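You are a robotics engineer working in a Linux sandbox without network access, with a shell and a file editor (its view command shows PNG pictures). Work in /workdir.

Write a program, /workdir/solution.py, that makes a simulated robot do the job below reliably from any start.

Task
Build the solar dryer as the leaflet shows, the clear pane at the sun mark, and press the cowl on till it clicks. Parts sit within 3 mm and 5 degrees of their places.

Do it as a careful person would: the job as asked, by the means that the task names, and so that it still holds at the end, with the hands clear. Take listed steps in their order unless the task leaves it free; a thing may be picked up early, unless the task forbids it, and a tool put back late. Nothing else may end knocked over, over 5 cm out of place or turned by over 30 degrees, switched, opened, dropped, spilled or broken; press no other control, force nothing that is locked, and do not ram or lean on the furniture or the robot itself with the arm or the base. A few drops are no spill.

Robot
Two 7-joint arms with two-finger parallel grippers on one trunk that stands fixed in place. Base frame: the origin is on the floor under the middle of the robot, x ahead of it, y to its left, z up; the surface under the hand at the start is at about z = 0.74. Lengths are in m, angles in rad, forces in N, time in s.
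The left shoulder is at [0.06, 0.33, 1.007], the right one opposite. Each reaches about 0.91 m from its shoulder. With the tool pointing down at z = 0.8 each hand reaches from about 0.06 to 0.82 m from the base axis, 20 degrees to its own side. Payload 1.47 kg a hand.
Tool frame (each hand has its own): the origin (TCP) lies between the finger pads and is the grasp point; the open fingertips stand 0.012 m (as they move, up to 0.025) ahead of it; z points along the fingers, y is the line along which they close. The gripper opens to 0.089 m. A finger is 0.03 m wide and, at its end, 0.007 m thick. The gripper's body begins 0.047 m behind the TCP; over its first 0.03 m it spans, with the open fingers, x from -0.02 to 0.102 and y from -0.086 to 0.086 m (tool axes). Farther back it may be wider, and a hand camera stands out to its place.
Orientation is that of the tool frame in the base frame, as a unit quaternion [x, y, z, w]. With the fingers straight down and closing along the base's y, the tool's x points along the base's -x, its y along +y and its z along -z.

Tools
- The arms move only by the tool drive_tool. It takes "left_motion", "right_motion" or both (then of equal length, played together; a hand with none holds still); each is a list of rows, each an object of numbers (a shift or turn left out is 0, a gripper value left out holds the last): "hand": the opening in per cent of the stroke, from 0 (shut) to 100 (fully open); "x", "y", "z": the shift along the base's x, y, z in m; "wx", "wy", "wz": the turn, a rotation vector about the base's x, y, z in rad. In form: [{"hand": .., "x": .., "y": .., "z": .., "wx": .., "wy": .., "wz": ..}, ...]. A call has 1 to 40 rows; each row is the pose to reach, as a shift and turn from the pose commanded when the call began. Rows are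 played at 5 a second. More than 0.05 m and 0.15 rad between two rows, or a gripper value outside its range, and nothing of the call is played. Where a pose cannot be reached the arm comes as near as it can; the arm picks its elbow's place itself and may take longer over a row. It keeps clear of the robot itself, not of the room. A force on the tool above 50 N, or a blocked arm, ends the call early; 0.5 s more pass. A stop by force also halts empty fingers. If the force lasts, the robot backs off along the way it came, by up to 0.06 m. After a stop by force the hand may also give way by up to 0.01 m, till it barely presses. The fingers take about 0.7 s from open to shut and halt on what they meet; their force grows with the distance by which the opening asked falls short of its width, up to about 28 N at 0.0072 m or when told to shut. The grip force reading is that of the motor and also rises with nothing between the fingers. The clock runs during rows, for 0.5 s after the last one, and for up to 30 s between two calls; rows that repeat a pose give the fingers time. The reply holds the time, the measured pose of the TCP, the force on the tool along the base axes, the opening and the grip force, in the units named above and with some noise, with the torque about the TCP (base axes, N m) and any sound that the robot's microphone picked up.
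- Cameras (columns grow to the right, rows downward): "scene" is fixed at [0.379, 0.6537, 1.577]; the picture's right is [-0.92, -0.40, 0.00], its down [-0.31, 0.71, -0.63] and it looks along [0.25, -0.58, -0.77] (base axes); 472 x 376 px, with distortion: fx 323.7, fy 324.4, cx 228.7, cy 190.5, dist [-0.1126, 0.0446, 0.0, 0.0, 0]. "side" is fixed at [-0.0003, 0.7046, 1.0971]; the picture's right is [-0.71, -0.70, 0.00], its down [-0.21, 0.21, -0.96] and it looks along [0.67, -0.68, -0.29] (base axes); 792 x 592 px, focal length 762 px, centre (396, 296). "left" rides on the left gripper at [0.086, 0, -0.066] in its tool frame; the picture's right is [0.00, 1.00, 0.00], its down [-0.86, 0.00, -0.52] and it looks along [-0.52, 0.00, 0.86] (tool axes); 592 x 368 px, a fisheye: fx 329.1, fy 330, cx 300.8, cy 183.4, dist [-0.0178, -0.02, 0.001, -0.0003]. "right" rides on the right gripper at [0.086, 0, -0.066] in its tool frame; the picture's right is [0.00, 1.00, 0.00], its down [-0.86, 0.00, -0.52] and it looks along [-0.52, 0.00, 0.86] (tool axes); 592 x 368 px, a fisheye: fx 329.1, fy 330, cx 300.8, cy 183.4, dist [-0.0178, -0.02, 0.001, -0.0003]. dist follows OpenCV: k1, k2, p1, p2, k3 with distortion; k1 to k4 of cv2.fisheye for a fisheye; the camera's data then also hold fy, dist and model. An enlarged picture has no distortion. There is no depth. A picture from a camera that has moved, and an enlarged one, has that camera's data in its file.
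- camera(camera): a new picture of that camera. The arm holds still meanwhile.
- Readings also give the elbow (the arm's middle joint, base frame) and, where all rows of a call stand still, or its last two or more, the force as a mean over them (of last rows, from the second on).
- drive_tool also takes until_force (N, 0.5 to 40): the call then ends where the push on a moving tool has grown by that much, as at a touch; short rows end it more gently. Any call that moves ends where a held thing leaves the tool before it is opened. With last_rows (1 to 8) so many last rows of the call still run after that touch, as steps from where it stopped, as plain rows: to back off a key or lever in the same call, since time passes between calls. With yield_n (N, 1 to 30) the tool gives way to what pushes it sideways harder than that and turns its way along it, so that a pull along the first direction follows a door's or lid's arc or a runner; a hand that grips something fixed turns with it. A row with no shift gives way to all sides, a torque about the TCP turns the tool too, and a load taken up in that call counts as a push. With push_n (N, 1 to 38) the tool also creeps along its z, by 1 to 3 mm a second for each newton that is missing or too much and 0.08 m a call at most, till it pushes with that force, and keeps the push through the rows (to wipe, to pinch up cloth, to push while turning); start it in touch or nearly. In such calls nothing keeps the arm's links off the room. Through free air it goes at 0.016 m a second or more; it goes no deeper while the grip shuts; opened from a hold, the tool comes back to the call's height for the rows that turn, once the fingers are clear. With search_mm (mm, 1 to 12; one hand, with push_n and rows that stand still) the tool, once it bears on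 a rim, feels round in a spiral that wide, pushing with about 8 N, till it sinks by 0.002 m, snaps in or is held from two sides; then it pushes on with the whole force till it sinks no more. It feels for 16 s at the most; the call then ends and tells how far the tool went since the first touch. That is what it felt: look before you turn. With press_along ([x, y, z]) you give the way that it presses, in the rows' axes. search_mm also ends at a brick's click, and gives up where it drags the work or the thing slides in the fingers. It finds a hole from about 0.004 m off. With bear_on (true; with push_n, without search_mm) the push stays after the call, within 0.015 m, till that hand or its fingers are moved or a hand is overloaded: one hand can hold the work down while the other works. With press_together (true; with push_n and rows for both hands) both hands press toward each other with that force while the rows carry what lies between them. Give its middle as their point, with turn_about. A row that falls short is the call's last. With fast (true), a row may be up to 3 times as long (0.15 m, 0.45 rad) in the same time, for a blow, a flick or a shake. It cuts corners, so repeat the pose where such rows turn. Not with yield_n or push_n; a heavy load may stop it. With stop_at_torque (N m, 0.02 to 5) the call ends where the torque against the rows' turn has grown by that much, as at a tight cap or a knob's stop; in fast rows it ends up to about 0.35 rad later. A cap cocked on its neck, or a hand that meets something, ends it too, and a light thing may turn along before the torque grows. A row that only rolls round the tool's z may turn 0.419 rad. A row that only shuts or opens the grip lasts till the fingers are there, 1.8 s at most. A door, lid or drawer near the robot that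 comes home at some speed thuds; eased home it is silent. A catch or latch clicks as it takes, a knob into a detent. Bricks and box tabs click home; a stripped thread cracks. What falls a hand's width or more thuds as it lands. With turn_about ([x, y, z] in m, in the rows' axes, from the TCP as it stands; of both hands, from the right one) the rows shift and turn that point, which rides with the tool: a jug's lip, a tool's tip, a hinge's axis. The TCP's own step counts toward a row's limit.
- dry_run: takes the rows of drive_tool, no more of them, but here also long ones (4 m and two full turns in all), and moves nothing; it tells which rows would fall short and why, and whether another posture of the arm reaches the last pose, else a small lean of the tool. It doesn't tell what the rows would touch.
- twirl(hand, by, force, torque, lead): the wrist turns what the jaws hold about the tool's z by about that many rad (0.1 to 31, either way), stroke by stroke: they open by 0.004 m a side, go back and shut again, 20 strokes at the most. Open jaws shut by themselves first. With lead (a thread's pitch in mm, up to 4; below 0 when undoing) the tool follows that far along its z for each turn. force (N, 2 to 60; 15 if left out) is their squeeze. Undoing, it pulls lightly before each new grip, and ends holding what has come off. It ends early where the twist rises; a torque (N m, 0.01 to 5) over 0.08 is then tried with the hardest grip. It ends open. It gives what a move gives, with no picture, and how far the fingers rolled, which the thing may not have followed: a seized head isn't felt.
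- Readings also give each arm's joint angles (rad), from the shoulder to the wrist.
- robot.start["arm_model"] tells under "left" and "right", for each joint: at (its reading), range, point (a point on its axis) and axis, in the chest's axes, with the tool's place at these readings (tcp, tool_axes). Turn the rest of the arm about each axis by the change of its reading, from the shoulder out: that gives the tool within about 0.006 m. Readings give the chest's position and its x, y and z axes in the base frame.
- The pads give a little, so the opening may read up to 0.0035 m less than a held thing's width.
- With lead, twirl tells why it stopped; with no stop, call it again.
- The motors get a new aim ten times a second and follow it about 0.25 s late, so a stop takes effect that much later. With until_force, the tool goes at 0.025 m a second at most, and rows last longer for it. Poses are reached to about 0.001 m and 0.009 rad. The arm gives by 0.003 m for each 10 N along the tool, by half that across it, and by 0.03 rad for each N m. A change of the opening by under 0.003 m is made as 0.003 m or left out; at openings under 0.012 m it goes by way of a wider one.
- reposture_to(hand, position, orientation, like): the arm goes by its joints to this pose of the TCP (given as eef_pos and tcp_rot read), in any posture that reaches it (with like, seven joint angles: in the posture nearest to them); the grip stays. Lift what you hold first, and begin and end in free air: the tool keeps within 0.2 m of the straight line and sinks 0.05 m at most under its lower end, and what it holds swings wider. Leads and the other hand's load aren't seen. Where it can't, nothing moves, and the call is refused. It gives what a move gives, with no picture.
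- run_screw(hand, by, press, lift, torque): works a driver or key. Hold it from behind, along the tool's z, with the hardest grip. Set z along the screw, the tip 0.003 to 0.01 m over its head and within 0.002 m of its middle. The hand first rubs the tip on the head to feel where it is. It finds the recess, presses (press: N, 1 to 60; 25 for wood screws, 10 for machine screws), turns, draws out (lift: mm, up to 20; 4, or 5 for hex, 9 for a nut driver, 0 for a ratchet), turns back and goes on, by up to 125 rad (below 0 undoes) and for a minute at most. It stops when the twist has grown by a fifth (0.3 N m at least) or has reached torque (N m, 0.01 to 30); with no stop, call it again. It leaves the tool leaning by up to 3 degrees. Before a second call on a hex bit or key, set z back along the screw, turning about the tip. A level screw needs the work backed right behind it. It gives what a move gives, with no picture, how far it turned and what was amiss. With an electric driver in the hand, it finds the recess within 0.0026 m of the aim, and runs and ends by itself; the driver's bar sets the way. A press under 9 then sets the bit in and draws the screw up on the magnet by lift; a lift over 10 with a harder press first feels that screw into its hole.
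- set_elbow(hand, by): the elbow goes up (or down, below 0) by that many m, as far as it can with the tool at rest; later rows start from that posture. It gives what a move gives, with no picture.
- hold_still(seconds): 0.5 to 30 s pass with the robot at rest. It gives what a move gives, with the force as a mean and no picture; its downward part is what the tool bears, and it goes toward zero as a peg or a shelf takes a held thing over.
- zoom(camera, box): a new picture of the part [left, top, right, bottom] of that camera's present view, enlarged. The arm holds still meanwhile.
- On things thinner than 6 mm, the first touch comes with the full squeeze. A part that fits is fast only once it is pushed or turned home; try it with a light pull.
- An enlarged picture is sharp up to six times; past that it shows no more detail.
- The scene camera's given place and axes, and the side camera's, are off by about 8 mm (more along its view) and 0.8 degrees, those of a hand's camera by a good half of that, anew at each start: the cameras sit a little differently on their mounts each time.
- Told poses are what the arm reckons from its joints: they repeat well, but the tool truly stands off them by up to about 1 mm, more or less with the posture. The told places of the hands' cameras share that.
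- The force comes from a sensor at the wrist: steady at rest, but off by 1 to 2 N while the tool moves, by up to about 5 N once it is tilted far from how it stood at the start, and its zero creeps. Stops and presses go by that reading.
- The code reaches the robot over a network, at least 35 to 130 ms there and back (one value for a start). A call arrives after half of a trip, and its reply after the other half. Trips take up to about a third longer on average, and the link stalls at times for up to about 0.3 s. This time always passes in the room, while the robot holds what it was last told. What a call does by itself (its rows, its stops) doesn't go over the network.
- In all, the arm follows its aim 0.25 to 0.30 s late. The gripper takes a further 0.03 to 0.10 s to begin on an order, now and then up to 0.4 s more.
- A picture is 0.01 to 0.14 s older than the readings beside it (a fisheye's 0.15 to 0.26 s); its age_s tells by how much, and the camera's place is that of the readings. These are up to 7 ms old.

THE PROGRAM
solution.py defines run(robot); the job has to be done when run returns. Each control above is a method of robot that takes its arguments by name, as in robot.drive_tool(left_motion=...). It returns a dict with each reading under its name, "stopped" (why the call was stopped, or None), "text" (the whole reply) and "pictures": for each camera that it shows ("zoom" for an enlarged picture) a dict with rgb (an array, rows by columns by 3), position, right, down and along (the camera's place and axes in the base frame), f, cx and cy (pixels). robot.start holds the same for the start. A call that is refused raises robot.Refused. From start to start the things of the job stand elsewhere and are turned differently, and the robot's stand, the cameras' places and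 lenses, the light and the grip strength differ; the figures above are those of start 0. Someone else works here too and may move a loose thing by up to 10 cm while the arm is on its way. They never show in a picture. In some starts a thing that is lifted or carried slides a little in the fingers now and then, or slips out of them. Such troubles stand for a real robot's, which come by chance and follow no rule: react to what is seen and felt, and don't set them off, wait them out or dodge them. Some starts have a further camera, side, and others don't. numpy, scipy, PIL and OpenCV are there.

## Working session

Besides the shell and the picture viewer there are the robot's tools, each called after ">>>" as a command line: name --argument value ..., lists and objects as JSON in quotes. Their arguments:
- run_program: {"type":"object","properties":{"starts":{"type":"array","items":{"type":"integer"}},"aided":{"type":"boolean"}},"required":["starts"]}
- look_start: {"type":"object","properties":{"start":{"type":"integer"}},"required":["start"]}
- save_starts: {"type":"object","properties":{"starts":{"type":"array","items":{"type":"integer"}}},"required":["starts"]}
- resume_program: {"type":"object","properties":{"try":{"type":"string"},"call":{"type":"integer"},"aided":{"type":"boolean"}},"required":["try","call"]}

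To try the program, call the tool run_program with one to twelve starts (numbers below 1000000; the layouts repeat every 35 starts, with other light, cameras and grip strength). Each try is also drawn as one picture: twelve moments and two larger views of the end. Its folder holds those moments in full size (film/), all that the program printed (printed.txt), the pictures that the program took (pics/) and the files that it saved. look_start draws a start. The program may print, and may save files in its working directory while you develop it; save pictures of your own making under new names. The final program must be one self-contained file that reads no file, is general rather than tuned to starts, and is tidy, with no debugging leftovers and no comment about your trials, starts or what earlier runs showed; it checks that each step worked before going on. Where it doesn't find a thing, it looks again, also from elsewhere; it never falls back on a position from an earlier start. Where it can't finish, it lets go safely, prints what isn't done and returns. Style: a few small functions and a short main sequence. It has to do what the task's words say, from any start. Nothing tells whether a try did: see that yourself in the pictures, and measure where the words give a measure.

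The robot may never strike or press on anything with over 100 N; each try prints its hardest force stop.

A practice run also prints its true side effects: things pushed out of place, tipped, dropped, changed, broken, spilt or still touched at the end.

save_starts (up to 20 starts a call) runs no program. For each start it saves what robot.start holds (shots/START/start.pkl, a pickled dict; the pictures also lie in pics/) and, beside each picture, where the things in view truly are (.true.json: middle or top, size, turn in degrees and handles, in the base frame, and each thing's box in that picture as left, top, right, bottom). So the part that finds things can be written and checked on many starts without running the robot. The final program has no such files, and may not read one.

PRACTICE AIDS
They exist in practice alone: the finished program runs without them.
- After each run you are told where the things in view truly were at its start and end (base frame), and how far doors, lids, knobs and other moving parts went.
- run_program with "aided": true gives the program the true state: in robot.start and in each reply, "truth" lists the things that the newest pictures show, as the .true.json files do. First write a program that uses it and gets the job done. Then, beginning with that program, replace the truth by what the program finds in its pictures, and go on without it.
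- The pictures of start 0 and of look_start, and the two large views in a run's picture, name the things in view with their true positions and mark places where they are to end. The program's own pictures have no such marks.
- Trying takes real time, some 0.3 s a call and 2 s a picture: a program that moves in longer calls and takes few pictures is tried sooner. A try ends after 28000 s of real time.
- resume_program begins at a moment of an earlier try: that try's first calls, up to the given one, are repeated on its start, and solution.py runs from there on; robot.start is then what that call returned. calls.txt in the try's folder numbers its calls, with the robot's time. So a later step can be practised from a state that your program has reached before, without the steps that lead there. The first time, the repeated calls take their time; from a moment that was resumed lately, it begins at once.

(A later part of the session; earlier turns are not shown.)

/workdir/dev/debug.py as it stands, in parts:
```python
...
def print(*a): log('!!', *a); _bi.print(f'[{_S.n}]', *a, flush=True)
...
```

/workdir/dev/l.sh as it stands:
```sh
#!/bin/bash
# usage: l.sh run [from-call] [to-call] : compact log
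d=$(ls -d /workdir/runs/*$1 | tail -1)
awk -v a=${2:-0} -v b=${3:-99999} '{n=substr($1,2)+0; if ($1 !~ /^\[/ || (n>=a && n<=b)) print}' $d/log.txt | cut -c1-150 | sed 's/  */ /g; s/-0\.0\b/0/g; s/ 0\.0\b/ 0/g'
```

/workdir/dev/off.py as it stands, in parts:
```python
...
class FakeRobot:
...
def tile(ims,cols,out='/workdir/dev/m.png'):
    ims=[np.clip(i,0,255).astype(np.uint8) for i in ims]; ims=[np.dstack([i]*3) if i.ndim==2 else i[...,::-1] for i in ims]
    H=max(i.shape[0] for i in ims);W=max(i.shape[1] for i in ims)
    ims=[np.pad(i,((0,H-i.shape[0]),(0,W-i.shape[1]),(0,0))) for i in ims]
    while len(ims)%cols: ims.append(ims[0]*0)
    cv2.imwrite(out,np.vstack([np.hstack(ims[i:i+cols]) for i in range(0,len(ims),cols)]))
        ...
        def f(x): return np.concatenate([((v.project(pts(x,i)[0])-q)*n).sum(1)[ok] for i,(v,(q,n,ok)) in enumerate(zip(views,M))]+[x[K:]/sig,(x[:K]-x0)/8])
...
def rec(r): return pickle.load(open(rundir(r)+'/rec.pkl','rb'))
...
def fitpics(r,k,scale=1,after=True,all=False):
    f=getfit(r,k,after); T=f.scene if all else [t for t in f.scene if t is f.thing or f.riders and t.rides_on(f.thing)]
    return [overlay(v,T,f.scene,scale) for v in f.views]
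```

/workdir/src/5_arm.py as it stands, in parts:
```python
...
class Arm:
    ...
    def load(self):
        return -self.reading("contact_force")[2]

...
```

```bash
cd /workdir
dev/l.sh 018_start2 545 570 | grep -v "fit#.*base" | cut -c1-130; echo; dev/l.sh 018_start6 42 42 | grep thermo;  dev/l.sh 018_start6 590 640 | grep -v "fit#.*base" | cut -c1-130 | head -24; echo; dev/l.sh 018_start3 512 560 | grep -v "fit#.*base" | cut -c1-130 | head -16
```

```text
[549 973s] spot thermometer 0.17 502.7 -360.9 740.0 0 0 -1.5 moved 54
[549 973s] plan thermometer right cost 0.76 pick [ 503. -364. 797.] hd 90 tilt 10 put [ 466. -148. 938.] hd 80
[551 979s] spot thermometer 0.15 504.8 -363.0 740.0 0 0 -4.6 moved 3
[552 979s] fit#335 thermometer + r 0.17 d= -0.9 1.9 0 0 0 -0.1
[552 979s] fit#336 thermometer r 0.22 d= 1.1 0.6 0 0 0 -0.8
[552 979s] plan thermometer right cost 0.61 pick [ 507. -366. 797.] hd 88 tilt 10 put [ 466. -148. 938.] hd 80
[555 985s] fit#337 thermometer + r 0.15 d= 1.4 -2.0 0 0 0 -0.3
[555 985s] fit#338 thermometer r 0.15 d= -0.1 -0.1 0 0 0 -0.2
[555 985s] !! Trying again: the thermometer has moved.
[560 993s] MOUNT thermometer
[560 993s] plan thermometer right cost 0.76 pick [ 505. -367. 797.] hd 88 tilt 10 put [ 465. -148. 938.] hd 81
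[562 998s] spot thermometer 0.20 498.5 -364.0 740.0 0 0 1.9 moved 7
[563 998s] fit#343 thermometer + r 0.20 d= -3.1 0.8 0 0 0 0.1
[563 998s] fit#344 thermometer r 0.20 d= 0 0.1 0 0 0 -0.3
[563 998s] plan thermometer right cost 0.44 pick [ 499. -366. 798.] hd 88 tilt 18 put [ 465. -150. 939.] hd 81
[566 1003s] fit#345 thermometer + r 0.15 d= 6.1 -4.4 0 0 0 -0.5
[566 1003s] fit#346 thermometer r 0.13 d= 0.9 -0.1 0 0 0 0.4
[566 1003s] !! Trying again: the thermometer has moved.

[596 1050s] spot thermometer 0.16 476.2 -339.4 740.0 0 0 0.2 moved 7
[596 1050s] plan thermometer right cost 0.61 pick [ 478. -344. 798.] hd 107 tilt 18 put [ 485. -104. 940.] hd 15
[598 1054s] spot thermometer 0.19 475.3 -333.1 740.0 0 0 0 moved 6
[599 1054s] fit#359 thermometer + r 0.21 d= -2.3 0.7 0 0 0 0
[599 1054s] fit#360 thermometer r 0.21 d= 0 0 0 0 0 0
[599 1054s] plan thermometer right cost 0.45 pick [ 474. -338. 798.] hd 107 tilt 18 put [ 485. -104. 940.] hd 15
[602 1060s] fit#361 thermometer + r 0.20 d= -0.4 4.9 0 0 0 0.1
[602 1060s] fit#362 thermometer r 0.20 d= 0 0 0 0 0 0.1
[602 1060s] !! Trying again: the thermometer has moved.
[608 1068s] spot base 0.05 645.4 73.1 740.0 0 0 80.2 moved 172
[623 1090s] spot base 0.07 256.7 -747.0 740.0 0 0 96.1 moved 750
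[623 1090s] MOUNT thermometer
[623 1090s] plan thermometer right cost 0.60 pick [ 474. -333. 798.] hd 107 tilt 18 put [ 485. -106. 940.] hd 15
[625 1097s] spot thermometer 0.20 474.6 -330.5 740.0 0 0 0 moved 4
[626 1097s] fit#371 thermometer + r 0.20 d= 0.4 -1.1 0 0 0 0
[626 1097s] fit#372 thermometer r 0.21 d= 0 0 0 0 0 0
[626 1097s] plan thermometer right cost 0.45 pick [ 477. -337. 798.] hd 107 tilt 18 put [ 485. -106. 940.] hd 15
[629 1102s] fit#373 thermometer + r 0.20 d= -2.1 4.2 0 0 0 0.6
[629 1102s] fit#374 thermometer r 0.20 d= 0.2 0 0 0 0 0.4
[634 1112s] !! Trying again: the thermometer was not gripped.
[640 1119s] spot base 0.05 661.0 55.8 740.0 0 0 65.7 moved 173

[514 902s] fit#315 roof rl 0.34 d= 0 0.3 -1.0 0 -0.2 -0.1
[514 902s] SEATED roof True 0.7 0.9 0.2 -0.2 -0.3 -0.2
[515 907s] MOUNT pipe
[515 907s] plan pipe right cost 0.23 pick [ 812. -495. 802.] hd -40 tilt 26 put [484. 34. 970.] hd -30
[518 912s] spot pipe 0.09 816.3 -497.9 740.0 0 0 0 moved 2
[533 932s] spot pipe 0.45 817.7 -499.7 740.0 0 0 0 moved 0
[533 932s] plan pipe right cost 0.23 pick [ 812. -495. 802.] hd -40 tilt 26 put [484. 34. 970.] hd -30
[535 936s] spot pipe 0.10 816.4 -497.9 740.0 0 0 0 moved 2
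[550 956s] spot pipe 0.44 817.5 -499.6 740.0 0 0 0 moved 0
[550 956s] plan pipe right cost 0.23 pick [ 812. -495. 802.] hd -40 tilt 26 put [484. 34. 970.] hd -30
[552 961s] spot pipe 0.11 816.5 -497.9 740.0 0 0 0 moved 2
```

```bash
cd /workdir && cat > dev/t8.py <<'EOF'
exec(open('/workdir/dev/off.py').read())
ims=[]
for a in sys.argv[1:]:
    r,k=a.split(':'); ims+=[cv2.resize(i,None,fx=.66,fy=.66,interpolation=cv2.INTER_AREA) for i in fitpics(r,int(k))]
tile(ims,4)
EOF
dev/l.sh 018_start2 525 548 | grep -v "fit#.*base" | cut -c1-130 | tail -8; python - <<'EOF'
import pickle
for r,n in (('018_start3',518),('018_start2',42),('018_start6',42)):
    d=pickle.load(open(f'/workdir/runs/{r}/rec.pkl','rb'))['fits']
    print(r,[(i,f['scene'][f['thing']][0],round(f['score'],2)) for i,f in enumerate(d) if f['n']==n and f['scene'][f['thing']][0] in('pipe','thermometer')])
EOF
```

```text
[530 948s] plan thermometer right cost 0.24 pick [ 547. -340. 798.] hd 60 tilt 18 put [ 463. -149. 939.] hd 51
[534 954s] spot thermometer 0.12 499.3 -366.4 740.0 0 0 -0.5 moved 60
018_start3 [(316, 'pipe', np.float64(0.1)), (317, 'pipe', np.float64(0.0))]
018_start2 []
018_start6 []
```

```bash
cd /workdir && dev/l.sh 018_start2 0 530 | grep thermo | cut -c1-130;  dev/l.sh 018_start6 0 590 | grep thermo | cut -c1-130; python - <<'EOF'
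import pickle
for r in ('018_start2','018_start6'):
    d=pickle.load(open(f'/workdir/runs/{r}/rec.pkl','rb'))['fits']
    print(r,[(i,f['n'],round(float(f['score']),2)) for i,f in enumerate(d) if f['scene'][f['thing']][0] in('thermometer',)][:14])
EOF
python dev/t8.py 018_start3:316 018_start2:336 018_start2:338 018_start6:360 018_start6:362 
```

```text
[41 60s] spot thermometer 0.31 878.9 -460.5 740.0 0 0 0 moved 1238
[507 912s] MOUNT thermometer
[507 912s] plan thermometer None
[507 912s] plan thermometer right cost 0.24 pick [ 547. -340. 798.] hd 60 tilt 18 put [ 463. -149. 939.] hd 51
[512 920s] spot thermometer 0.39 879.2 -460.3 740.0 0 0 0 moved 0
[513 920s] fit#321 thermometer + r 0.67 d= -0.6 -0.5 0 0 0 0.7
[513 920s] fit#322 thermometer r 0.86 d= 0 0 0 0 0 0
[515 923s] spot thermometer 0.39 879.2 -461.1 740.0 0 0 0 moved 1
[516 923s] fit#325 thermometer + r 0.71 d= 0.4 0.3 0 0 0 -0.2
[516 923s] fit#326 thermometer r 0.71 d= 0 0 0 0 0 0
[519 928s] fit#327 thermometer + r 0.88 d= 0.4 -0.2 0 0 0 0
[519 928s] fit#328 thermometer r 0.88 d= 0 0 0 0 0 0
[530 948s] plan thermometer right cost 0.24 pick [ 547. -340. 798.] hd 60 tilt 18 put [ 463. -149. 939.] hd 51
[41 61s] spot thermometer 0.16 477.3 -338.5 740.0 0 0 2.3 moved 943
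[577 1022s] MOUNT thermometer
[577 1022s] plan thermometer right cost 0.61 pick [ 479. -344. 798.] hd 107 tilt 18 put [ 485. -104. 940.] hd 15
[580 1028s] spot thermometer 0.19 475.2 -331.6 740.0 0 0 0 moved 7
[581 1028s] fit#353 thermometer + r 0.19 d= -1.3 0 0 0 0 0
[581 1028s] fit#354 thermometer r 0.20 d= 1.6 -0.9 0 0 0 0
018_start2 [(51, 41, 0.34), (52, 41, 0.18), (53, 41, 0.18), (319, 512, 0.41), (320, 512, 0.0), (321, 513, 0.67), (322, 513, 0.86), (323, 515, 0.41), (324, 515, 0.0), (325, 516, 0.71), (326, 516, 0.71), (327, 519, 0.88), (328, 519, 0.88), (329, 534, 0.21)]
018_start6 [(51, 41, 0.22), (52, 41, 0.18), (53, 41, 0.18), (351, 580, 0.2), (352, 580, 0.0), (353, 581, 0.19), (354, 581, 0.2), (355, 596, 0.23), (356, 596, 0.18), (357, 598, 0.2), (358, 598, 0.0), (359, 599, 0.21), (360, 599, 0.21), (361, 602, 0.2)]
```

View /workdir/dev/m.png

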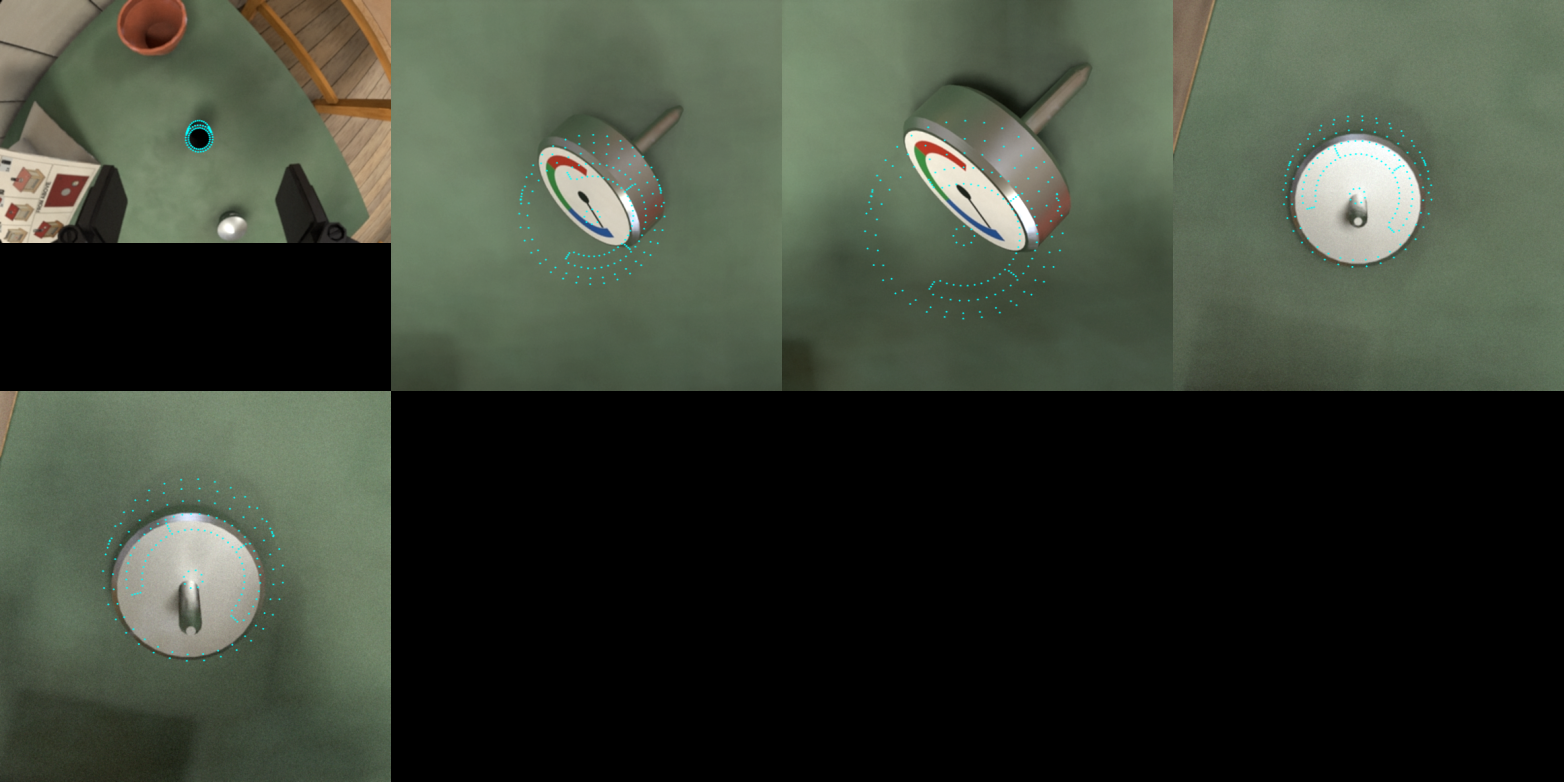

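```bash
cd /workdir && ls && wc -l src/* && cat src/1_core* src/2_parts*
```

```text
dev
pics
runs
shots
solution.py
src
start0
  121 src/1_core.py
  238 src/2_parts.py
  121 src/3_vision.py
  107 src/4_search.py
  184 src/5_arm.py
  150 src/6_bench.py
  173 src/7_plan.py
  484 src/8_steps.py
 1578 total
"""Builds the solar dryer in the order of its leaflet, guided by the two hand cameras and by touch."""
import contextlib
import functools
import itertools
import time
from types import SimpleNamespace

import cv2
import numpy as np
from scipy.optimize import least_squares
from scipy.spatial import ConvexHull
from scipy.spatial.transform import Rotation

TABLE = 0.74
MM = 0.001
STROKE = 0.089
UP = np.array([0.0, 0.0, 1.0])


class Trouble(Exception):
    """A step did not work."""


# ---------------------------------------------------------------- poses (4 x 4 matrices)

def pose(p=(0, 0, 0), w=(0, 0, 0)):
    T = np.eye(4)
    T[:3, :3] = cv2.Rodrigues(np.array(w, float))[0]
    T[:3, 3] = p
    return T


def flat(x=0.0, y=0.0, z=0.0, yaw=0.0):
    return pose((x, y, z), (0, 0, np.radians(yaw)))


def tool(p, heading, tilt):
    """Fingers down, tilted toward the heading (degrees), with the camera on the upper side."""
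    return flat(*p, heading) @ pose(w=(0, -np.radians(tilt), 0)) @ np.diag([1.0, -1, -1, 1])


def shifted(T, d):
    return pose(d) @ T


def raised(T, by):
    return shifted(T, UP * by)


def inv(T):
    return np.linalg.inv(T)


def apply(T, points):
    return np.asarray(points, float) @ T[:3, :3].T + T[:3, 3]


def turn_between(A, B):
    return Rotation.from_matrix(B[:3, :3] @ A[:3, :3].T).as_rotvec()


def between(A, B, part):
    T = pose(w=turn_between(A, B) * part) @ A
    T[:3, 3] = A[:3, 3] + (B[:3, 3] - A[:3, 3]) * part
    return T


def angle(A, B):
    return np.degrees(np.linalg.norm(turn_between(A, B)))


def yaw_of(T):
    return np.degrees(np.arctan2(T[1, 0], T[0, 0]))


def lean_of(T):
    return np.degrees(np.arccos(np.clip(T[2, 2], -1, 1)))


def distance(A, B):
    return np.linalg.norm(A[:3, 3] - B[:3, 3])


def wrapped(degrees, period=360):
    return (degrees + period / 2) % period - period / 2


# ---------------------------------------------------------------- pictures

class View:
    """A hand camera's picture, with the lens and the place that it was taken from."""

    def __init__(self, picture, arm):
        self.lens, self.arm = picture, arm
        self.image = np.asarray(picture["rgb"], np.float32)
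        self.told = pose(picture["position"])
        axes = np.array([picture["right"], picture["down"], picture["along"]]).T
        self.told[:3, :3] = Rotation.from_matrix(axes).as_matrix()
        self.hands = []

    @property
    def eye(self):
        return self.told @ self.arm.eye_error

    def project(self, points, eye=None):
        eye, lens = self.eye if eye is None else eye, self.lens
        c = (points - eye[:3, 3]) @ eye[:3, :3]
        xy = c[..., :2] / np.maximum(c[..., 2:], 1e-3)
        if lens.get("model") == "fisheye":
            r = np.linalg.norm(xy, axis=-1, keepdims=True) + 1e-9
            a = np.minimum(np.arctan(r), 1.3)
            xy = xy / r * a * np.polyval([*lens["dist"][3::-1], 1], a * a)
        return xy * [lens["f"], lens.get("fy", lens["f"])] + [lens["cx"] - 0.5, lens["cy"] - 0.5]

    def inside(self, uv, border=3):
        return ((uv > border) & (uv < np.array(self.image.shape[1::-1]) - 1 - border)).all(-1)

    def sample(self, uv, image=None):
        uv = uv.astype(np.float32)
        return cv2.remap(self.image if image is None else image, uv[..., 0], uv[..., 1], cv2.INTER_LINEAR,
                         borderMode=cv2.BORDER_REPLICATE)


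# ---------------------------------------------------------------- shapes (given in mm, kept in m)

def span(size):
    return (-size, size) if np.isscalar(size) else size


def box(x, y, z):
    return np.array(list(itertools.product(span(x), span(y), span(z))), float)


def drum(radius, z, x=0, y=0):
    return np.vstack([ring(radius, level, x, y, 12)[:, :3] for level in z])


def line(a, b, pitch=5):
    """Points along an edge, each with the edge's direction."""
    a, b = np.array(a, float), np.array(b, float)
    length = np.linalg.norm(b - a)
    count = int(np.clip(length / pitch, 2, 16))
    parts = (np.arange(count)[:, None] + 0.75) / (count + 0.5)
    return np.hstack([a + (b - a) * parts, np.tile((b - a) / length, (count, 1))])


def path(corners, z, pitch=5):
    return np.vstack([line((*a, z), (*b, z), pitch) for a, b in zip(corners, corners[1:])])


def outline(x, y, z):
    (x0, x1), (y0, y1) = span(x), span(y)
    return path([(x0, y0), (x1, y0), (x1, y1), (x0, y1), (x0, y0)], z)


def uprights(x, y, z):
    return np.vstack([line((a, b, z[0]), (a, b, z[1])) for a in span(x) for b in span(y)])


def wire(x, y, z):
    return np.vstack([outline(x, y, z[0]), outline(x, y, z[1]), uprights(x, y, z)])


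def ring(radius, z, x=0, y=0, count=32, arc=(0, 360)):
    a = np.radians(np.linspace(*arc, count, endpoint=False))
    return np.c_[x + radius * np.cos(a), y + radius * np.sin(a), z + 0 * a, -np.sin(a), np.cos(a), 0 * a]


def patch(x, y, z, count=4):
    return np.array(list(itertools.product(np.linspace(*span(x), count), np.linspace(*span(y), count), [z])))


class Solid:
    """A convex body: the planes that bound it and points along its edges."""

    def __init__(self, corners):
        corners = np.asarray(corners) * MM
        hull = ConvexHull(corners)
        self.planes = np.unique(hull.equations.round(6), axis=0)
        pairs = {tuple(sorted(pair)) for face in hull.simplices for pair in itertools.combinations(face, 2)}
        self.points = np.unique(np.vstack([
            np.linspace(corners[a], corners[b], 2 + int(np.linalg.norm(corners[a] - corners[b]) / 0.01))
            for a, b in pairs]).round(6), axis=0)

    def heights(self, points):
        return points @ self.planes[:, :3].T + self.planes[:, 3]

    def hides(self, points, eye, grown):
        a, b = self.heights(points) - grown, self.heights(eye) - grown
        part = a / (a - b + 1e-12)
        enters, leaves = np.where(a > 0, part, 0).max(1), np.where(b > 0, part, 1).min(1)
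        return (enters < leaves) & ~((a > 0) & (b > 0)).any(1)


class Shape:
    """A kind of thing: its solids (the first `clear` hide nothing), edges, round walls and patches of colour.

    It is the same in `ways` turns about its upright (0: in all); in `alike` turns only its marks tell them apart."""

    def __init__(self, name, solids, edges=(), drums=(), colours=(), ways=1, alike=1, marks=(), clear=0):
        self.name, self.drums, self.ways, self.alike = name, np.array(drums, float) * MM, ways, alike
        self.solids = [Solid(corners) for corners in solids]
        self.opaque = self.solids[clear:]
        self.points = np.vstack([solid.points for solid in self.solids])
        self.corners = box(*zip(self.points.min(0), self.points.max(0)))
        self.height, self.radius = self.points[:, 2].max(), np.linalg.norm(self.points, axis=1).max()
        self.edges = np.vstack([np.zeros((0, 6)), *edges, *marks]) * [MM, MM, MM, 1, 1, 1]
        self.colours = [(colour, points[:, :3] * MM) for colour, points in colours]
        self.marks = Shape(name, solids, marks) if marks else None

    def edges_from(self, eye):
        """The edges, with the outlines that the round walls have for this eye."""
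        edges = [self.edges]
        for (radius, *heights), sign in itertools.product(self.drums, (1, -1)):
            a = np.arctan2(eye[1], eye[0]) + sign * np.arccos(min(1, radius / np.hypot(*eye[:2])))
            edges.append(line(*[(radius * np.cos(a), radius * np.sin(a), z) for z in heights], 0.003))
        return np.vstack(edges)


CORNERS = [(-85, -65), (85, -65), (85, 65), (-85, 65)]
SUN, DIAL_HOLE = (0, -79), (60, -30)
SOCKETS = [((x - 12.55, x + 12.55), (y - 12.55, y + 12.55)) for x, y in CORNERS]
BASE = Shape(
    "base", [box(110, 90, (0, 22)), box(51, 29.6, (22, 26))],
    [wire(110, 90, (0, 22)), outline(70, 58, 22.6), *[outline(x, y, 22) for x, y in SOCKETS]],
    alike=2, marks=[ring(5.5, 22.2, *SUN, 24)],
    colours=[("wood", outline(103, 84, 22)), ("wood", outline(78, 66, 22)), ("dark", outline(63, 51, 22)),
             ("dark", patch(40, 30, 22)), ("!wood", outline(120, 100, 22))])
STONE = Shape(
    "stone", [box(45, 24, (0, 22))], [wire(44.7, 23.8, (0.8, 21.2))], ways=2,
    colours=[("speckled", patch(41, 20, 22, 5)), ("!speckled", outline(53, 32, 22))])
GROOVES = [line((x, y, 20), (x, y, 154), 12) for x, y in ((12, -2.8), (12, 2.8), (-2.8, 12), (2.8, 12))]
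NOTCH = [(12, -2.8), (6, -2.8), (6, 2.8), (12, 2.8)]
POST = Shape(
    "post", [box(12, 12, (0, 154)), drum(3.6, (154, 166))],
    [path([(12, -2.8), (12, -12), (-12, -12), (-12, 12), (-2.8, 12)], 154), path([(12, 2.8), (12, 12), (2.8, 12)], 154),
     uprights(12, 12, (0, 154)), outline(12, 12, 0), *GROOVES],
    alike=4, marks=[path(NOTCH, 154, 1.3), path([(y, x) for x, y in NOTCH], 154, 1.3)],
    colours=[("wood", patch(7, 7, 154, 3)), ("wood", patch(7, 7, 84, 3))])
RUNNERS = (43.5, 88)
WALL = Shape(
    "runner wall", [box(58, 2, (0, 136)), *[box(51, (2, 22), (z - 7.5, z)) for z in RUNNERS],
                    *[box(51, (2, 11.7), (z, z + 8)) for z in RUNNERS]],
    [wire(58, 2, (0, 136)), *[line((-42, y, z + dz), (42, y, z + dz), 10) for z in RUNNERS
                              for y, dz in ((22, 0), (22, -7.5), (11.7, 0), (11.7, 8), (2, 8))]],
    colours=[("white", line((-52, 0, 136), (52, 0, 136)))])
PANEL = Shape(
    "black panel", [box(78, 2, (0, 136))], [wire(78, 2, (0, 136))], ways=2,
    colours=[("dark", line((-72, 0, 130), (72, 0, 130)))])
PANE = Shape(
    "clear pane", [box(78, 2, (0, 136)), box(72, 2.3, (122, 136))],
    [wire(72, 2.3, (122, 136)), wire(78, 2, (0, 136))[::2]], ways=2, clear=1,
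    colours=[("yellow", line((-68, 0, 130), (68, 0, 130)))])
SIEVE = Shape(
    "sieve", [box(71.7, 56.2, (0, 3)), *[box(71.7, y, (0, 18)) for y in ((-56.2, -46.2), (46.2, 56.2))],
              *[box(x, 56.2, (0, 18)) for x in ((-71.7, -61.7), (61.7, 71.7))]],
    [wire(71.7, 56.2, (0, 18)), outline(61.7, 46.2, 18)], ways=2,
    colours=[("wood", outline(66.7, 51.2, 18)), ("grey", outline(50, 35, 18)), ("green", outline(84, 68, 18))])
ROOF = Shape(
    "roof", [box(110, 90, (0, 6)), drum(23, (6, 26))],
    [wire(110, 90, (0, 6)), ring(22.4, 26), ring(18.5, 26), *[ring(5.3, 6, x, y, 12) for x, y in CORNERS]],
    [(23, 6, 26)],
    [("red", outline(103, 83, 6)), ("red", outline(45, 45, 6)), ("!red", outline(118, 98, 6)),
     ("!red", ring(20, 26))], alike=2, marks=[ring(8, 6.3, *DIAL_HOLE, 24)])
PIPE = Shape(
    "pipe", [drum(17, (0, 70))], [ring(17, 0), ring(17, 70), ring(13.5, 70)], [(17, 0, 70)], ways=0,
    colours=[*[("black", ring(11, z, count=8)) for z in (10, 40, 70)], ("green", ring(27, 70)), ("green", ring(27, 10))])
COWL = Shape(
    "cowl", [np.vstack([drum(25, (22.5, 30.5)), [0, 0, 41]]), drum(21, (0, 22.5))],
    [ring(25, 30.5, count=64), ring(25, 22.5), ring(21, 0)], [(25, 22.5, 30.5), (21, 0, 11)], ways=0,
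    colours=[("grey", ring(8, 36)), ("grey", ring(21, 31)), ("!grey", ring(31, 28))])
THERMOMETER = Shape(
    "thermometer", [np.vstack([drum(19, (28, 39.3)), drum(16.8, [41])]), drum(2.5, (0, 28))],
    [ring(16.8, 41), ring(2, 41, count=8), ring(19, 39.3), ring(19, 28.5)], [(19, 28.5, 39.3), (2.5, 3, 28)],
    [("white", ring(6.5, 41)), ("!green", ring(15, 41)), ("!grey", ring(23.5, 39)), ("green", ring(28, 30))],
    alike=72, marks=[*[ring(radius, 41, arc=(-25, 210)) for radius in (10.7, 14)],
                     *[line(*[ring(r, 41, arc=(a, a))[0, :3] for r in (11, 13.7)], 0.6) for a in (-30, 50, 130, 210)]])
ROUND = (PIPE, COWL, THERMOMETER)
STAND = Shape(
    "stand", [box(105, 25, (0, 18))], [wire(105, 25, (0, 18))],
    colours=[("wood", outline(99, 19, 18)), ("green", outline(118, 38, 18))])
RACK = Shape(
    "rack", [box(54, 96, (0, 22))], [wire(54, 96, (0, 22))],
    colours=[("wood", patch(46, 88, 22, 6)), ("!wood", outline(66, 122, 22))])
STAND_SLOTS = [(POST, flat(x * MM, 0, 0.006)) for x in (-82.5, -27.5, 27.5, 82.5)]
RACK_SLOTS = [(shape, flat(0, y * MM, 0.006, yaw) @ pose(w=(np.radians(lean), 0, 0))) for shape, y, yaw, lean in (
    (WALL, -71.3, 180, -3.5), (PANE, -24, 0, 1.4), (PANEL, 24, 0, 1.4), (WALL, 71.3, 0, -3.5))]


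@functools.cache
def hand_shape(width):
    """The gripper at this opening, in its tool frame; its camera is left out of what hides things."""
    half = width / MM / 2
    tip = fingertip(width) / MM
    solids = [box((30, 110), 20, (-98, -62)), np.vstack([box(24, 52, (-46, -45)), box(38, 52, (-155, -90))]),
              box((-58, -33), 18, (-119, -80)), drum(42, (-270, -155))]
    for sign in ([1, 1, 1], [1, -1, 1]):
        solids += [box(16, (half, half + 7), (tip - 10, tip)) * sign,
                   box(16, (half, half + 14), (tip - 42, tip - 10)) * sign,
                   np.vstack([box(12, (half, half + 20), (tip - 42, tip - 38)),
                              box(12, (20, 58 + 0.65 * half), (tip - 95, tip - 64))]) * sign]
    return Shape("hand", solids, clear=1)


def fingertip(width):
    """How far the fingertips stand ahead of the TCP."""
    return np.sqrt(0.055 ** 2 - (width / 2 - 0.0085) ** 2) - 0.0288


class Thing:
    """A shape at a pose. It goes along with its carrier, if it has one."""

    def __init__(self, shape, local=None, carrier=None):
        self.shape, self.carrier, self.local = shape, carrier, np.eye(4) if local is None else local
        self.origin = None

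    @property
    def pose(self):
        return self.carrier.pose @ self.local if self.carrier else self.local

    @pose.setter
    def pose(self, T):
        self.local = inv(self.carrier.pose) @ T if self.carrier else T

    @property
    def corners(self):
        return apply(self.pose, self.shape.corners)

    def attach(self, carrier):
        T, self.carrier = self.pose, carrier
        self.pose = T

    @property
    def root(self):
        return self.carrier.root if self.carrier else self

    def rides_on(self, other):
        return self is other or bool(self.carrier and self.carrier.rides_on(other))

    def hides(self, points, eye, grown):
        back = inv(self.pose)
        points, eye = apply(back, points), apply(back, eye)
        return np.any([solid.hides(points, eye, grown) for solid in self.shape.opaque], axis=0)

    def covers(self, points, margin):
        """Which of these points lie over or under the thing."""
        xy, corners = apply(inv(self.pose), points)[..., :2], self.shape.corners[:, :2]
        return ((xy > corners[0] - margin) & (xy < corners[-1] + margin)).all(-1)

    def gap_to(self, points, far=0.05):
        """About how near the nearest of these points is, up to `far`."""
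        points, corners = apply(inv(self.pose), points), self.shape.corners
        points = points[((points > corners[0] - far) & (points < corners[-1] + far)).all(1)]
        return min(solid.heights(points).max(1).min(initial=far) for solid in self.shape.solids)

    def gap(self, other):
        if self.shape.radius + other.shape.radius + 0.05 < distance(self.pose, other.pose):
            return 0.05
        return min(a.gap_to(apply(b.pose, b.shape.points)) for a, b in ((self, other), (other, self)))
```

```bash
cd /workdir && cat src/3_vision* src/4_search*
```

```text
# ---------------------------------------------------------------- fitting a shape to the edges in pictures

def edges_in_sight(things, scene, eye):
    """The edge points of these things that nothing hides from the eye, and their directions."""
    edges = [(thing.pose, thing.shape.edges_from(apply(inv(thing.pose), eye))) for thing in things]
    points = np.vstack([apply(T, e[:, :3]) for T, e in edges])
    directions = np.vstack([e[:, 3:] @ T[:3, :3].T for T, e in edges])
    rays = (points - eye) / np.linalg.norm(points - eye, axis=1, keepdims=True)
    seen = np.abs((rays * directions).sum(1)) < 0.99
    for thing in {*things, *scene}:
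        seen[seen] = ~thing.hides(points[seen], eye, -0.0003 if thing in things else 0.001)
    return points[seen], directions[seen]


def edge_profiles(view, things, scene, about, reach):
    """For each edge point in the picture: how it moves with a twist, and the contrast across it.

    Both are counted in pixels, or in steps of 0.4 mm where the pixels are finer than that."""
    points, directions = edges_in_sight(things, scene + view.hands, view.eye[:3, 3])
    uv = view.project(points)
    points, directions, uv = (a[view.inside(uv)] for a in (points, directions, uv))
    if not len(uv):
        return np.zeros((0, 6)), np.zeros((0, 4 * reach + 1))
    slope = np.stack([view.project(points + 1e-5 * axis) - uv for axis in np.eye(3)], -1) / 1e-5
    along = np.einsum("nij,nj->ni", slope, directions)
    along /= np.linalg.norm(along, axis=1, keepdims=True)
    across = along[:, ::-1] * [-1, 1]
    slope = np.einsum("ni,nij->nj", across, slope)
    unit = np.maximum(1, 0.0004 * np.linalg.norm(slope, axis=1, keepdims=True))
    along, across, slope = along * unit, across * unit, slope / unit
    moves = np.hstack([slope @ about[:3, :3], np.cross(points - about[:3, 3], slope) @ about[:3, :3]])
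    steps = np.arange(-2 * reach - 2, 2 * reach + 3)[None, :, None] / 2
    strip = np.mean([view.sample((uv + k * along)[:, None] + steps * across[:, None]) for k in range(-3, 4)], axis=0)
    contrast = np.linalg.norm(strip[:, 4:] - strip[:, :-4], axis=2)
    return moves, contrast / (2 * np.median(contrast) + 3)


def best_twist(moves, contrast, spread):
    """The twist within the spread that lays the most edge points on contrast."""
    random, reach = np.random.default_rng(0), contrast.shape[1] // 2
    strength = (contrast ** 2 / (contrast ** 2 + 4)).astype(np.float32)
    leaders, rows = np.zeros((1, 6)), np.arange(len(moves))
    for scale in (1, 0.2, 0.07):
        twists = leaders[random.integers(len(leaders), size=3000)] + random.uniform(-scale, scale, (3000, 6)) * spread
        twists[0] = leaders[0]
        shifts = 2 * twists @ moves.T
        blur = 1 + 2 * int(0.1 * scale * np.abs(moves * spread).sum(1).mean())
        columns = np.clip(np.rint(shifts).astype(int) + reach, 0, 2 * reach)
        score = cv2.dilate(strength, np.ones((1, blur)))[rows, columns].mean(1)
        leaders = twists[np.argsort(0.01 * ((twists / spread) ** 2).sum(1) - score)[:12]]
    return leaders[0]


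def nearest_edges(contrast):
    """The offset (pixels) of the nearest clear edge in each profile, and whether there is one."""
    offsets = (np.arange(1, contrast.shape[1] - 1) - contrast.shape[1] // 2) / 2
    before, here, after = contrast[:, :-2], contrast[:, 1:-1], contrast[:, 2:]
    peaks = np.where((here >= before) & (here > after), np.minimum(here, 6), 0)
    rows, best = np.arange(len(here)), np.argmax(peaks / (1 + (offsets / 1.5) ** 2), 1)
    a, b, c = before[rows, best], here[rows, best], after[rows, best]
    return offsets[best] + np.clip((a - c) / (a - 2 * b + c - 1e-9), -1, 1) / 4, peaks[rows, best] > 1.2


def all_profiles(views, things, scene, about, reach):
    return [np.vstack(part) for part in zip(*[edge_profiles(view, things, scene, about, reach) for view in views])]


def agreement(views, things, scene):
    """About the share of the edge points in sight that lie on an edge in the pictures."""
    offsets, clear = nearest_edges(all_profiles(views, things, scene, np.eye(4), 4)[1])
    return (clear / (1 + offsets ** 4)).sum() / (len(clear) + 10)


def fit(views, thing, scene, spread, about=None, riders=False):
    """Moves the thing onto its edges, by up to the spread (mm, degrees) along the axes of `about`."""
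    things = [thing] + [t for t in scene if riders and t is not thing and t.rides_on(thing)]
    spread = np.r_[np.array(spread[:3]) * MM, np.radians(spread[3:])] + 1e-6
    about = thing.pose if about is None else about
    first, twist = inv(about) @ thing.pose, np.zeros(6)

    def profiles(reach):
        thing.pose = about @ pose(twist[:3], twist[3:]) @ first
        return all_profiles(views, things, scene, about @ pose(twist[:3]), reach)

    widest = np.abs(profiles(1)[0] * spread).sum(1).max(initial=0)
    for scale in (1, 0.25):
        moves, contrast = profiles(int(np.clip(scale * widest, 3, 120)))
        if len(moves) < 12:
            return 0.0
        twist += best_twist(moves, contrast, spread * scale)
    for slack in (1.5, 1.0, 0.6, 0.5, 0.5):
        moves, contrast = profiles(4)
        offsets, clear = nearest_edges(contrast)
        weighted = moves.T * clear / (1 + (offsets / slack) ** 2) ** 2
        prior = 4 / spread ** 2
        twist += np.linalg.solve(weighted @ moves + np.diag(prior), weighted @ offsets - prior * twist)
    thing.pose = about @ pose(twist[:3], twist[3:]) @ first
    return agreement(views, things, scene)


def likeliest(thing, poses, score):
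    """Tries the thing at each pose, and leaves it as it was when the score was highest. Returns that score."""
    tried = []
    for T in poses:
        thing.pose = T
        tried.append((score(), thing.pose))
    best, thing.pose = max(tried, key=lambda each: each[0])
    return best


def turn_right_way(views, thing, scene):
    """Turns a thing to the way round that its marks show, if they show it clearly."""
    if not thing.shape.marks:
        return
    others = [other for other in scene if other is not thing]
    poses = [thing.pose @ flat(yaw=360 * k / thing.shape.alike) for k in range(thing.shape.alike)]
    scores = [agreement(views, [Thing(thing.shape.marks, T)], others) for T in poses]
    if max(scores) > 1.2 * scores[0] + 0.08:
        thing.pose = poses[np.argmax(scores)]


# ---------------------------------------------------------------- searching by colour

def ramp(x, zero, one):
    return np.clip((x - zero) / (one - zero), 0, 1)


def colour_maps(view):
    """How well each pixel fits each colour, judged against the green of the table, and whether a hand covers it."""
    logs = np.log(cv2.GaussianBlur(view.image, (0, 0), 0.7) + 4)
    soft = cv2.GaussianBlur(logs, (0, 0), 0.8)
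    greenness = 2 * soft[..., 1] - soft[..., 0] - soft[..., 2]
    r, g, b = np.moveaxis(soft - np.median(soft[greenness > np.percentile(greenness, 85)], axis=0), -1, 0)
    light, r, b = (r + g + b) / 3, r - g, b - g
    grain = cv2.GaussianBlur(np.abs(logs - cv2.GaussianBlur(logs, (0, 0), 2.5)).mean(2), (0, 0), 2.5)
    green, plain = ramp(np.hypot(r, b), 0.17, 0.09), ramp(np.hypot(r - 0.18, b - 0.19), 0.18, 0.1)
    maps = dict(green=green, grey=plain * ramp(light, -0.35, -0.1), white=plain * ramp(light, 0.25, 0.6),
                dark=plain * ramp(light, 0.0, -0.2), black=(1 - green) * ramp(light, -0.45, -0.7),
                speckled=plain * ramp(grain, 0.04, 0.09) * ramp(light, -0.5, -0.2),
                red=ramp(r, 0.55, 0.7) * ramp(b, -0.15, -0.05),
                wood=ramp(r - b, 0.15, 0.28) * ramp(r, 0.72, 0.6) * ramp(b, -0.65, -0.45),
                yellow=ramp(b, -0.35, -0.6), seen=np.ones_like(r))
    for hand in view.hands:
        for solid in hand.shape.opaque:
            points = apply(hand.pose, solid.points)
            if apply(inv(view.eye), points)[:, 2].min() > 0.01:
                cv2.fillConvexPoly(maps["seen"], cv2.convexHull(view.project(points).astype(np.int32)), 0)
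    maps["seen"] = cv2.erode(maps["seen"], np.ones((9, 9)), borderValue=0)
    return maps


class Atlas:
    """Level cuts through what some pictures show of a part of the table."""
    CELL, RIM = 0.004, 44

    def __init__(self, views, x=(0.26, 1.02), y=(-0.76, 0.68)):
        self.views, self.maps, self.cuts = views, [colour_maps(view) for view in views], {}
        rim = self.RIM * self.CELL
        self.grid = np.stack(np.meshgrid(*[np.arange(a - rim, b + rim, self.CELL) for a, b in (x, y)], [TABLE],
                                         indexing="ij"), -1)[:, :, 0].astype(np.float32)

    def samples(self, colour, height):
        level = round(height / self.CELL)
        if level not in self.cuts:
            self.cuts[level] = [view.project(self.grid + UP * level * self.CELL).astype(np.float32)
                                for view in self.views]
        return np.array([view.sample(uv, maps[colour])
                         for view, uv, maps in zip(self.views, self.cuts[level], self.maps)])

    def layer(self, colour, height):
        """The mean fit of a colour ("!" for its absence) over the pictures that see each cell at this height."""
        if colour[0] == "!":
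            return 1 - self.layer(colour[1:], height)
        seen = self.samples("seen", height)
        return ((self.samples(colour, height) * seen).sum(0) + 0.025) / (seen.sum(0) + 0.05)

    def scores(self, thing, scene):
        """How well the colours of the thing and its riders fit at each cell, and the best turn there."""
        marks = [(colour, apply(inv(thing.pose) @ rider.pose, points)) for rider in {thing, *scene}
                 if rider.rides_on(thing) for colour, points in rider.shape.colours]
        rows, columns = np.array(self.grid.shape[:2]) - 2 * self.RIM
        yaws = np.arange(0, 180 if len(marks) == len(thing.shape.colours) else 360, 4)
        yaws = yaws[:1] if thing.shape in ROUND else yaws
        logs = np.zeros((len(yaws), rows, columns), np.float32)
        for colour, points in marks:
            layer = self.layer(colour, points[:, 2].mean())
            for total, yaw in zip(logs, yaws):
                cells = np.rint(apply(flat(yaw=yaw), points[::1 + len(points) // 33])[:, :2] / self.CELL).astype(int)
                total += np.log(sum(layer[i:i + rows, j:j + columns] for i, j in cells + self.RIM) / len(cells) + 0.02)
        return np.exp(logs.max(0) / len(marks)), yaws[logs.argmax(0)]

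    def search(self, thing, scene, count):
        """The best few places for the thing that no other thing takes up, each with its score."""
        scores, yaws = self.scores(thing, scene)
        places, found = self.grid[self.RIM:-self.RIM, self.RIM:-self.RIM], []
        for other in scene:
            if not other.rides_on(thing) and not other.carrier:
                scores[other.covers(places, 0.0)] = 0
        for _ in range(count):
            cell = np.unravel_index(scores.argmax(), scores.shape)
            found.append((scores[cell], flat(*places[cell], yaws[cell])))
            scores[np.linalg.norm(places - places[cell], axis=-1) < 0.03] = 0
        return found

    def ground(self, scene):
        """Which cells are table, and how high the strange things on them may be."""
        def bare(height):
            return (self.samples("green", height) * self.samples("seen", height)).max(0) > 0.5

        def opened(mask, size):
            return cv2.morphologyEx(mask.astype(np.uint8), cv2.MORPH_OPEN, np.ones((size, size)))

        cloth = opened(bare(0), 9)
        table = cv2.fillConvexPoly(0 * cloth, cv2.convexHull(cv2.findNonZero(cloth)), 1)
        strange = cv2.erode(table, np.ones((7, 7))) & ~bare(0)
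        for thing in scene:
            strange[thing.covers(self.grid, 0.02)] = 0
        strange, heights = opened(strange, 5), np.zeros(table.shape, np.float32)
        for height in np.arange(0.02, 0.29, 0.02):
            heights[strange > 0] = height
            strange = opened(strange & ~bare(height), 3)
        return table > 0, cv2.dilate(heights, np.ones((5, 5)))

    def cells(self, points):
        index = np.rint((points[:, :2] - self.grid[0, 0, :2]) / self.CELL).astype(int)
        return tuple(np.clip(index, 0, np.array(self.grid.shape[:2]) - 1).T)
```

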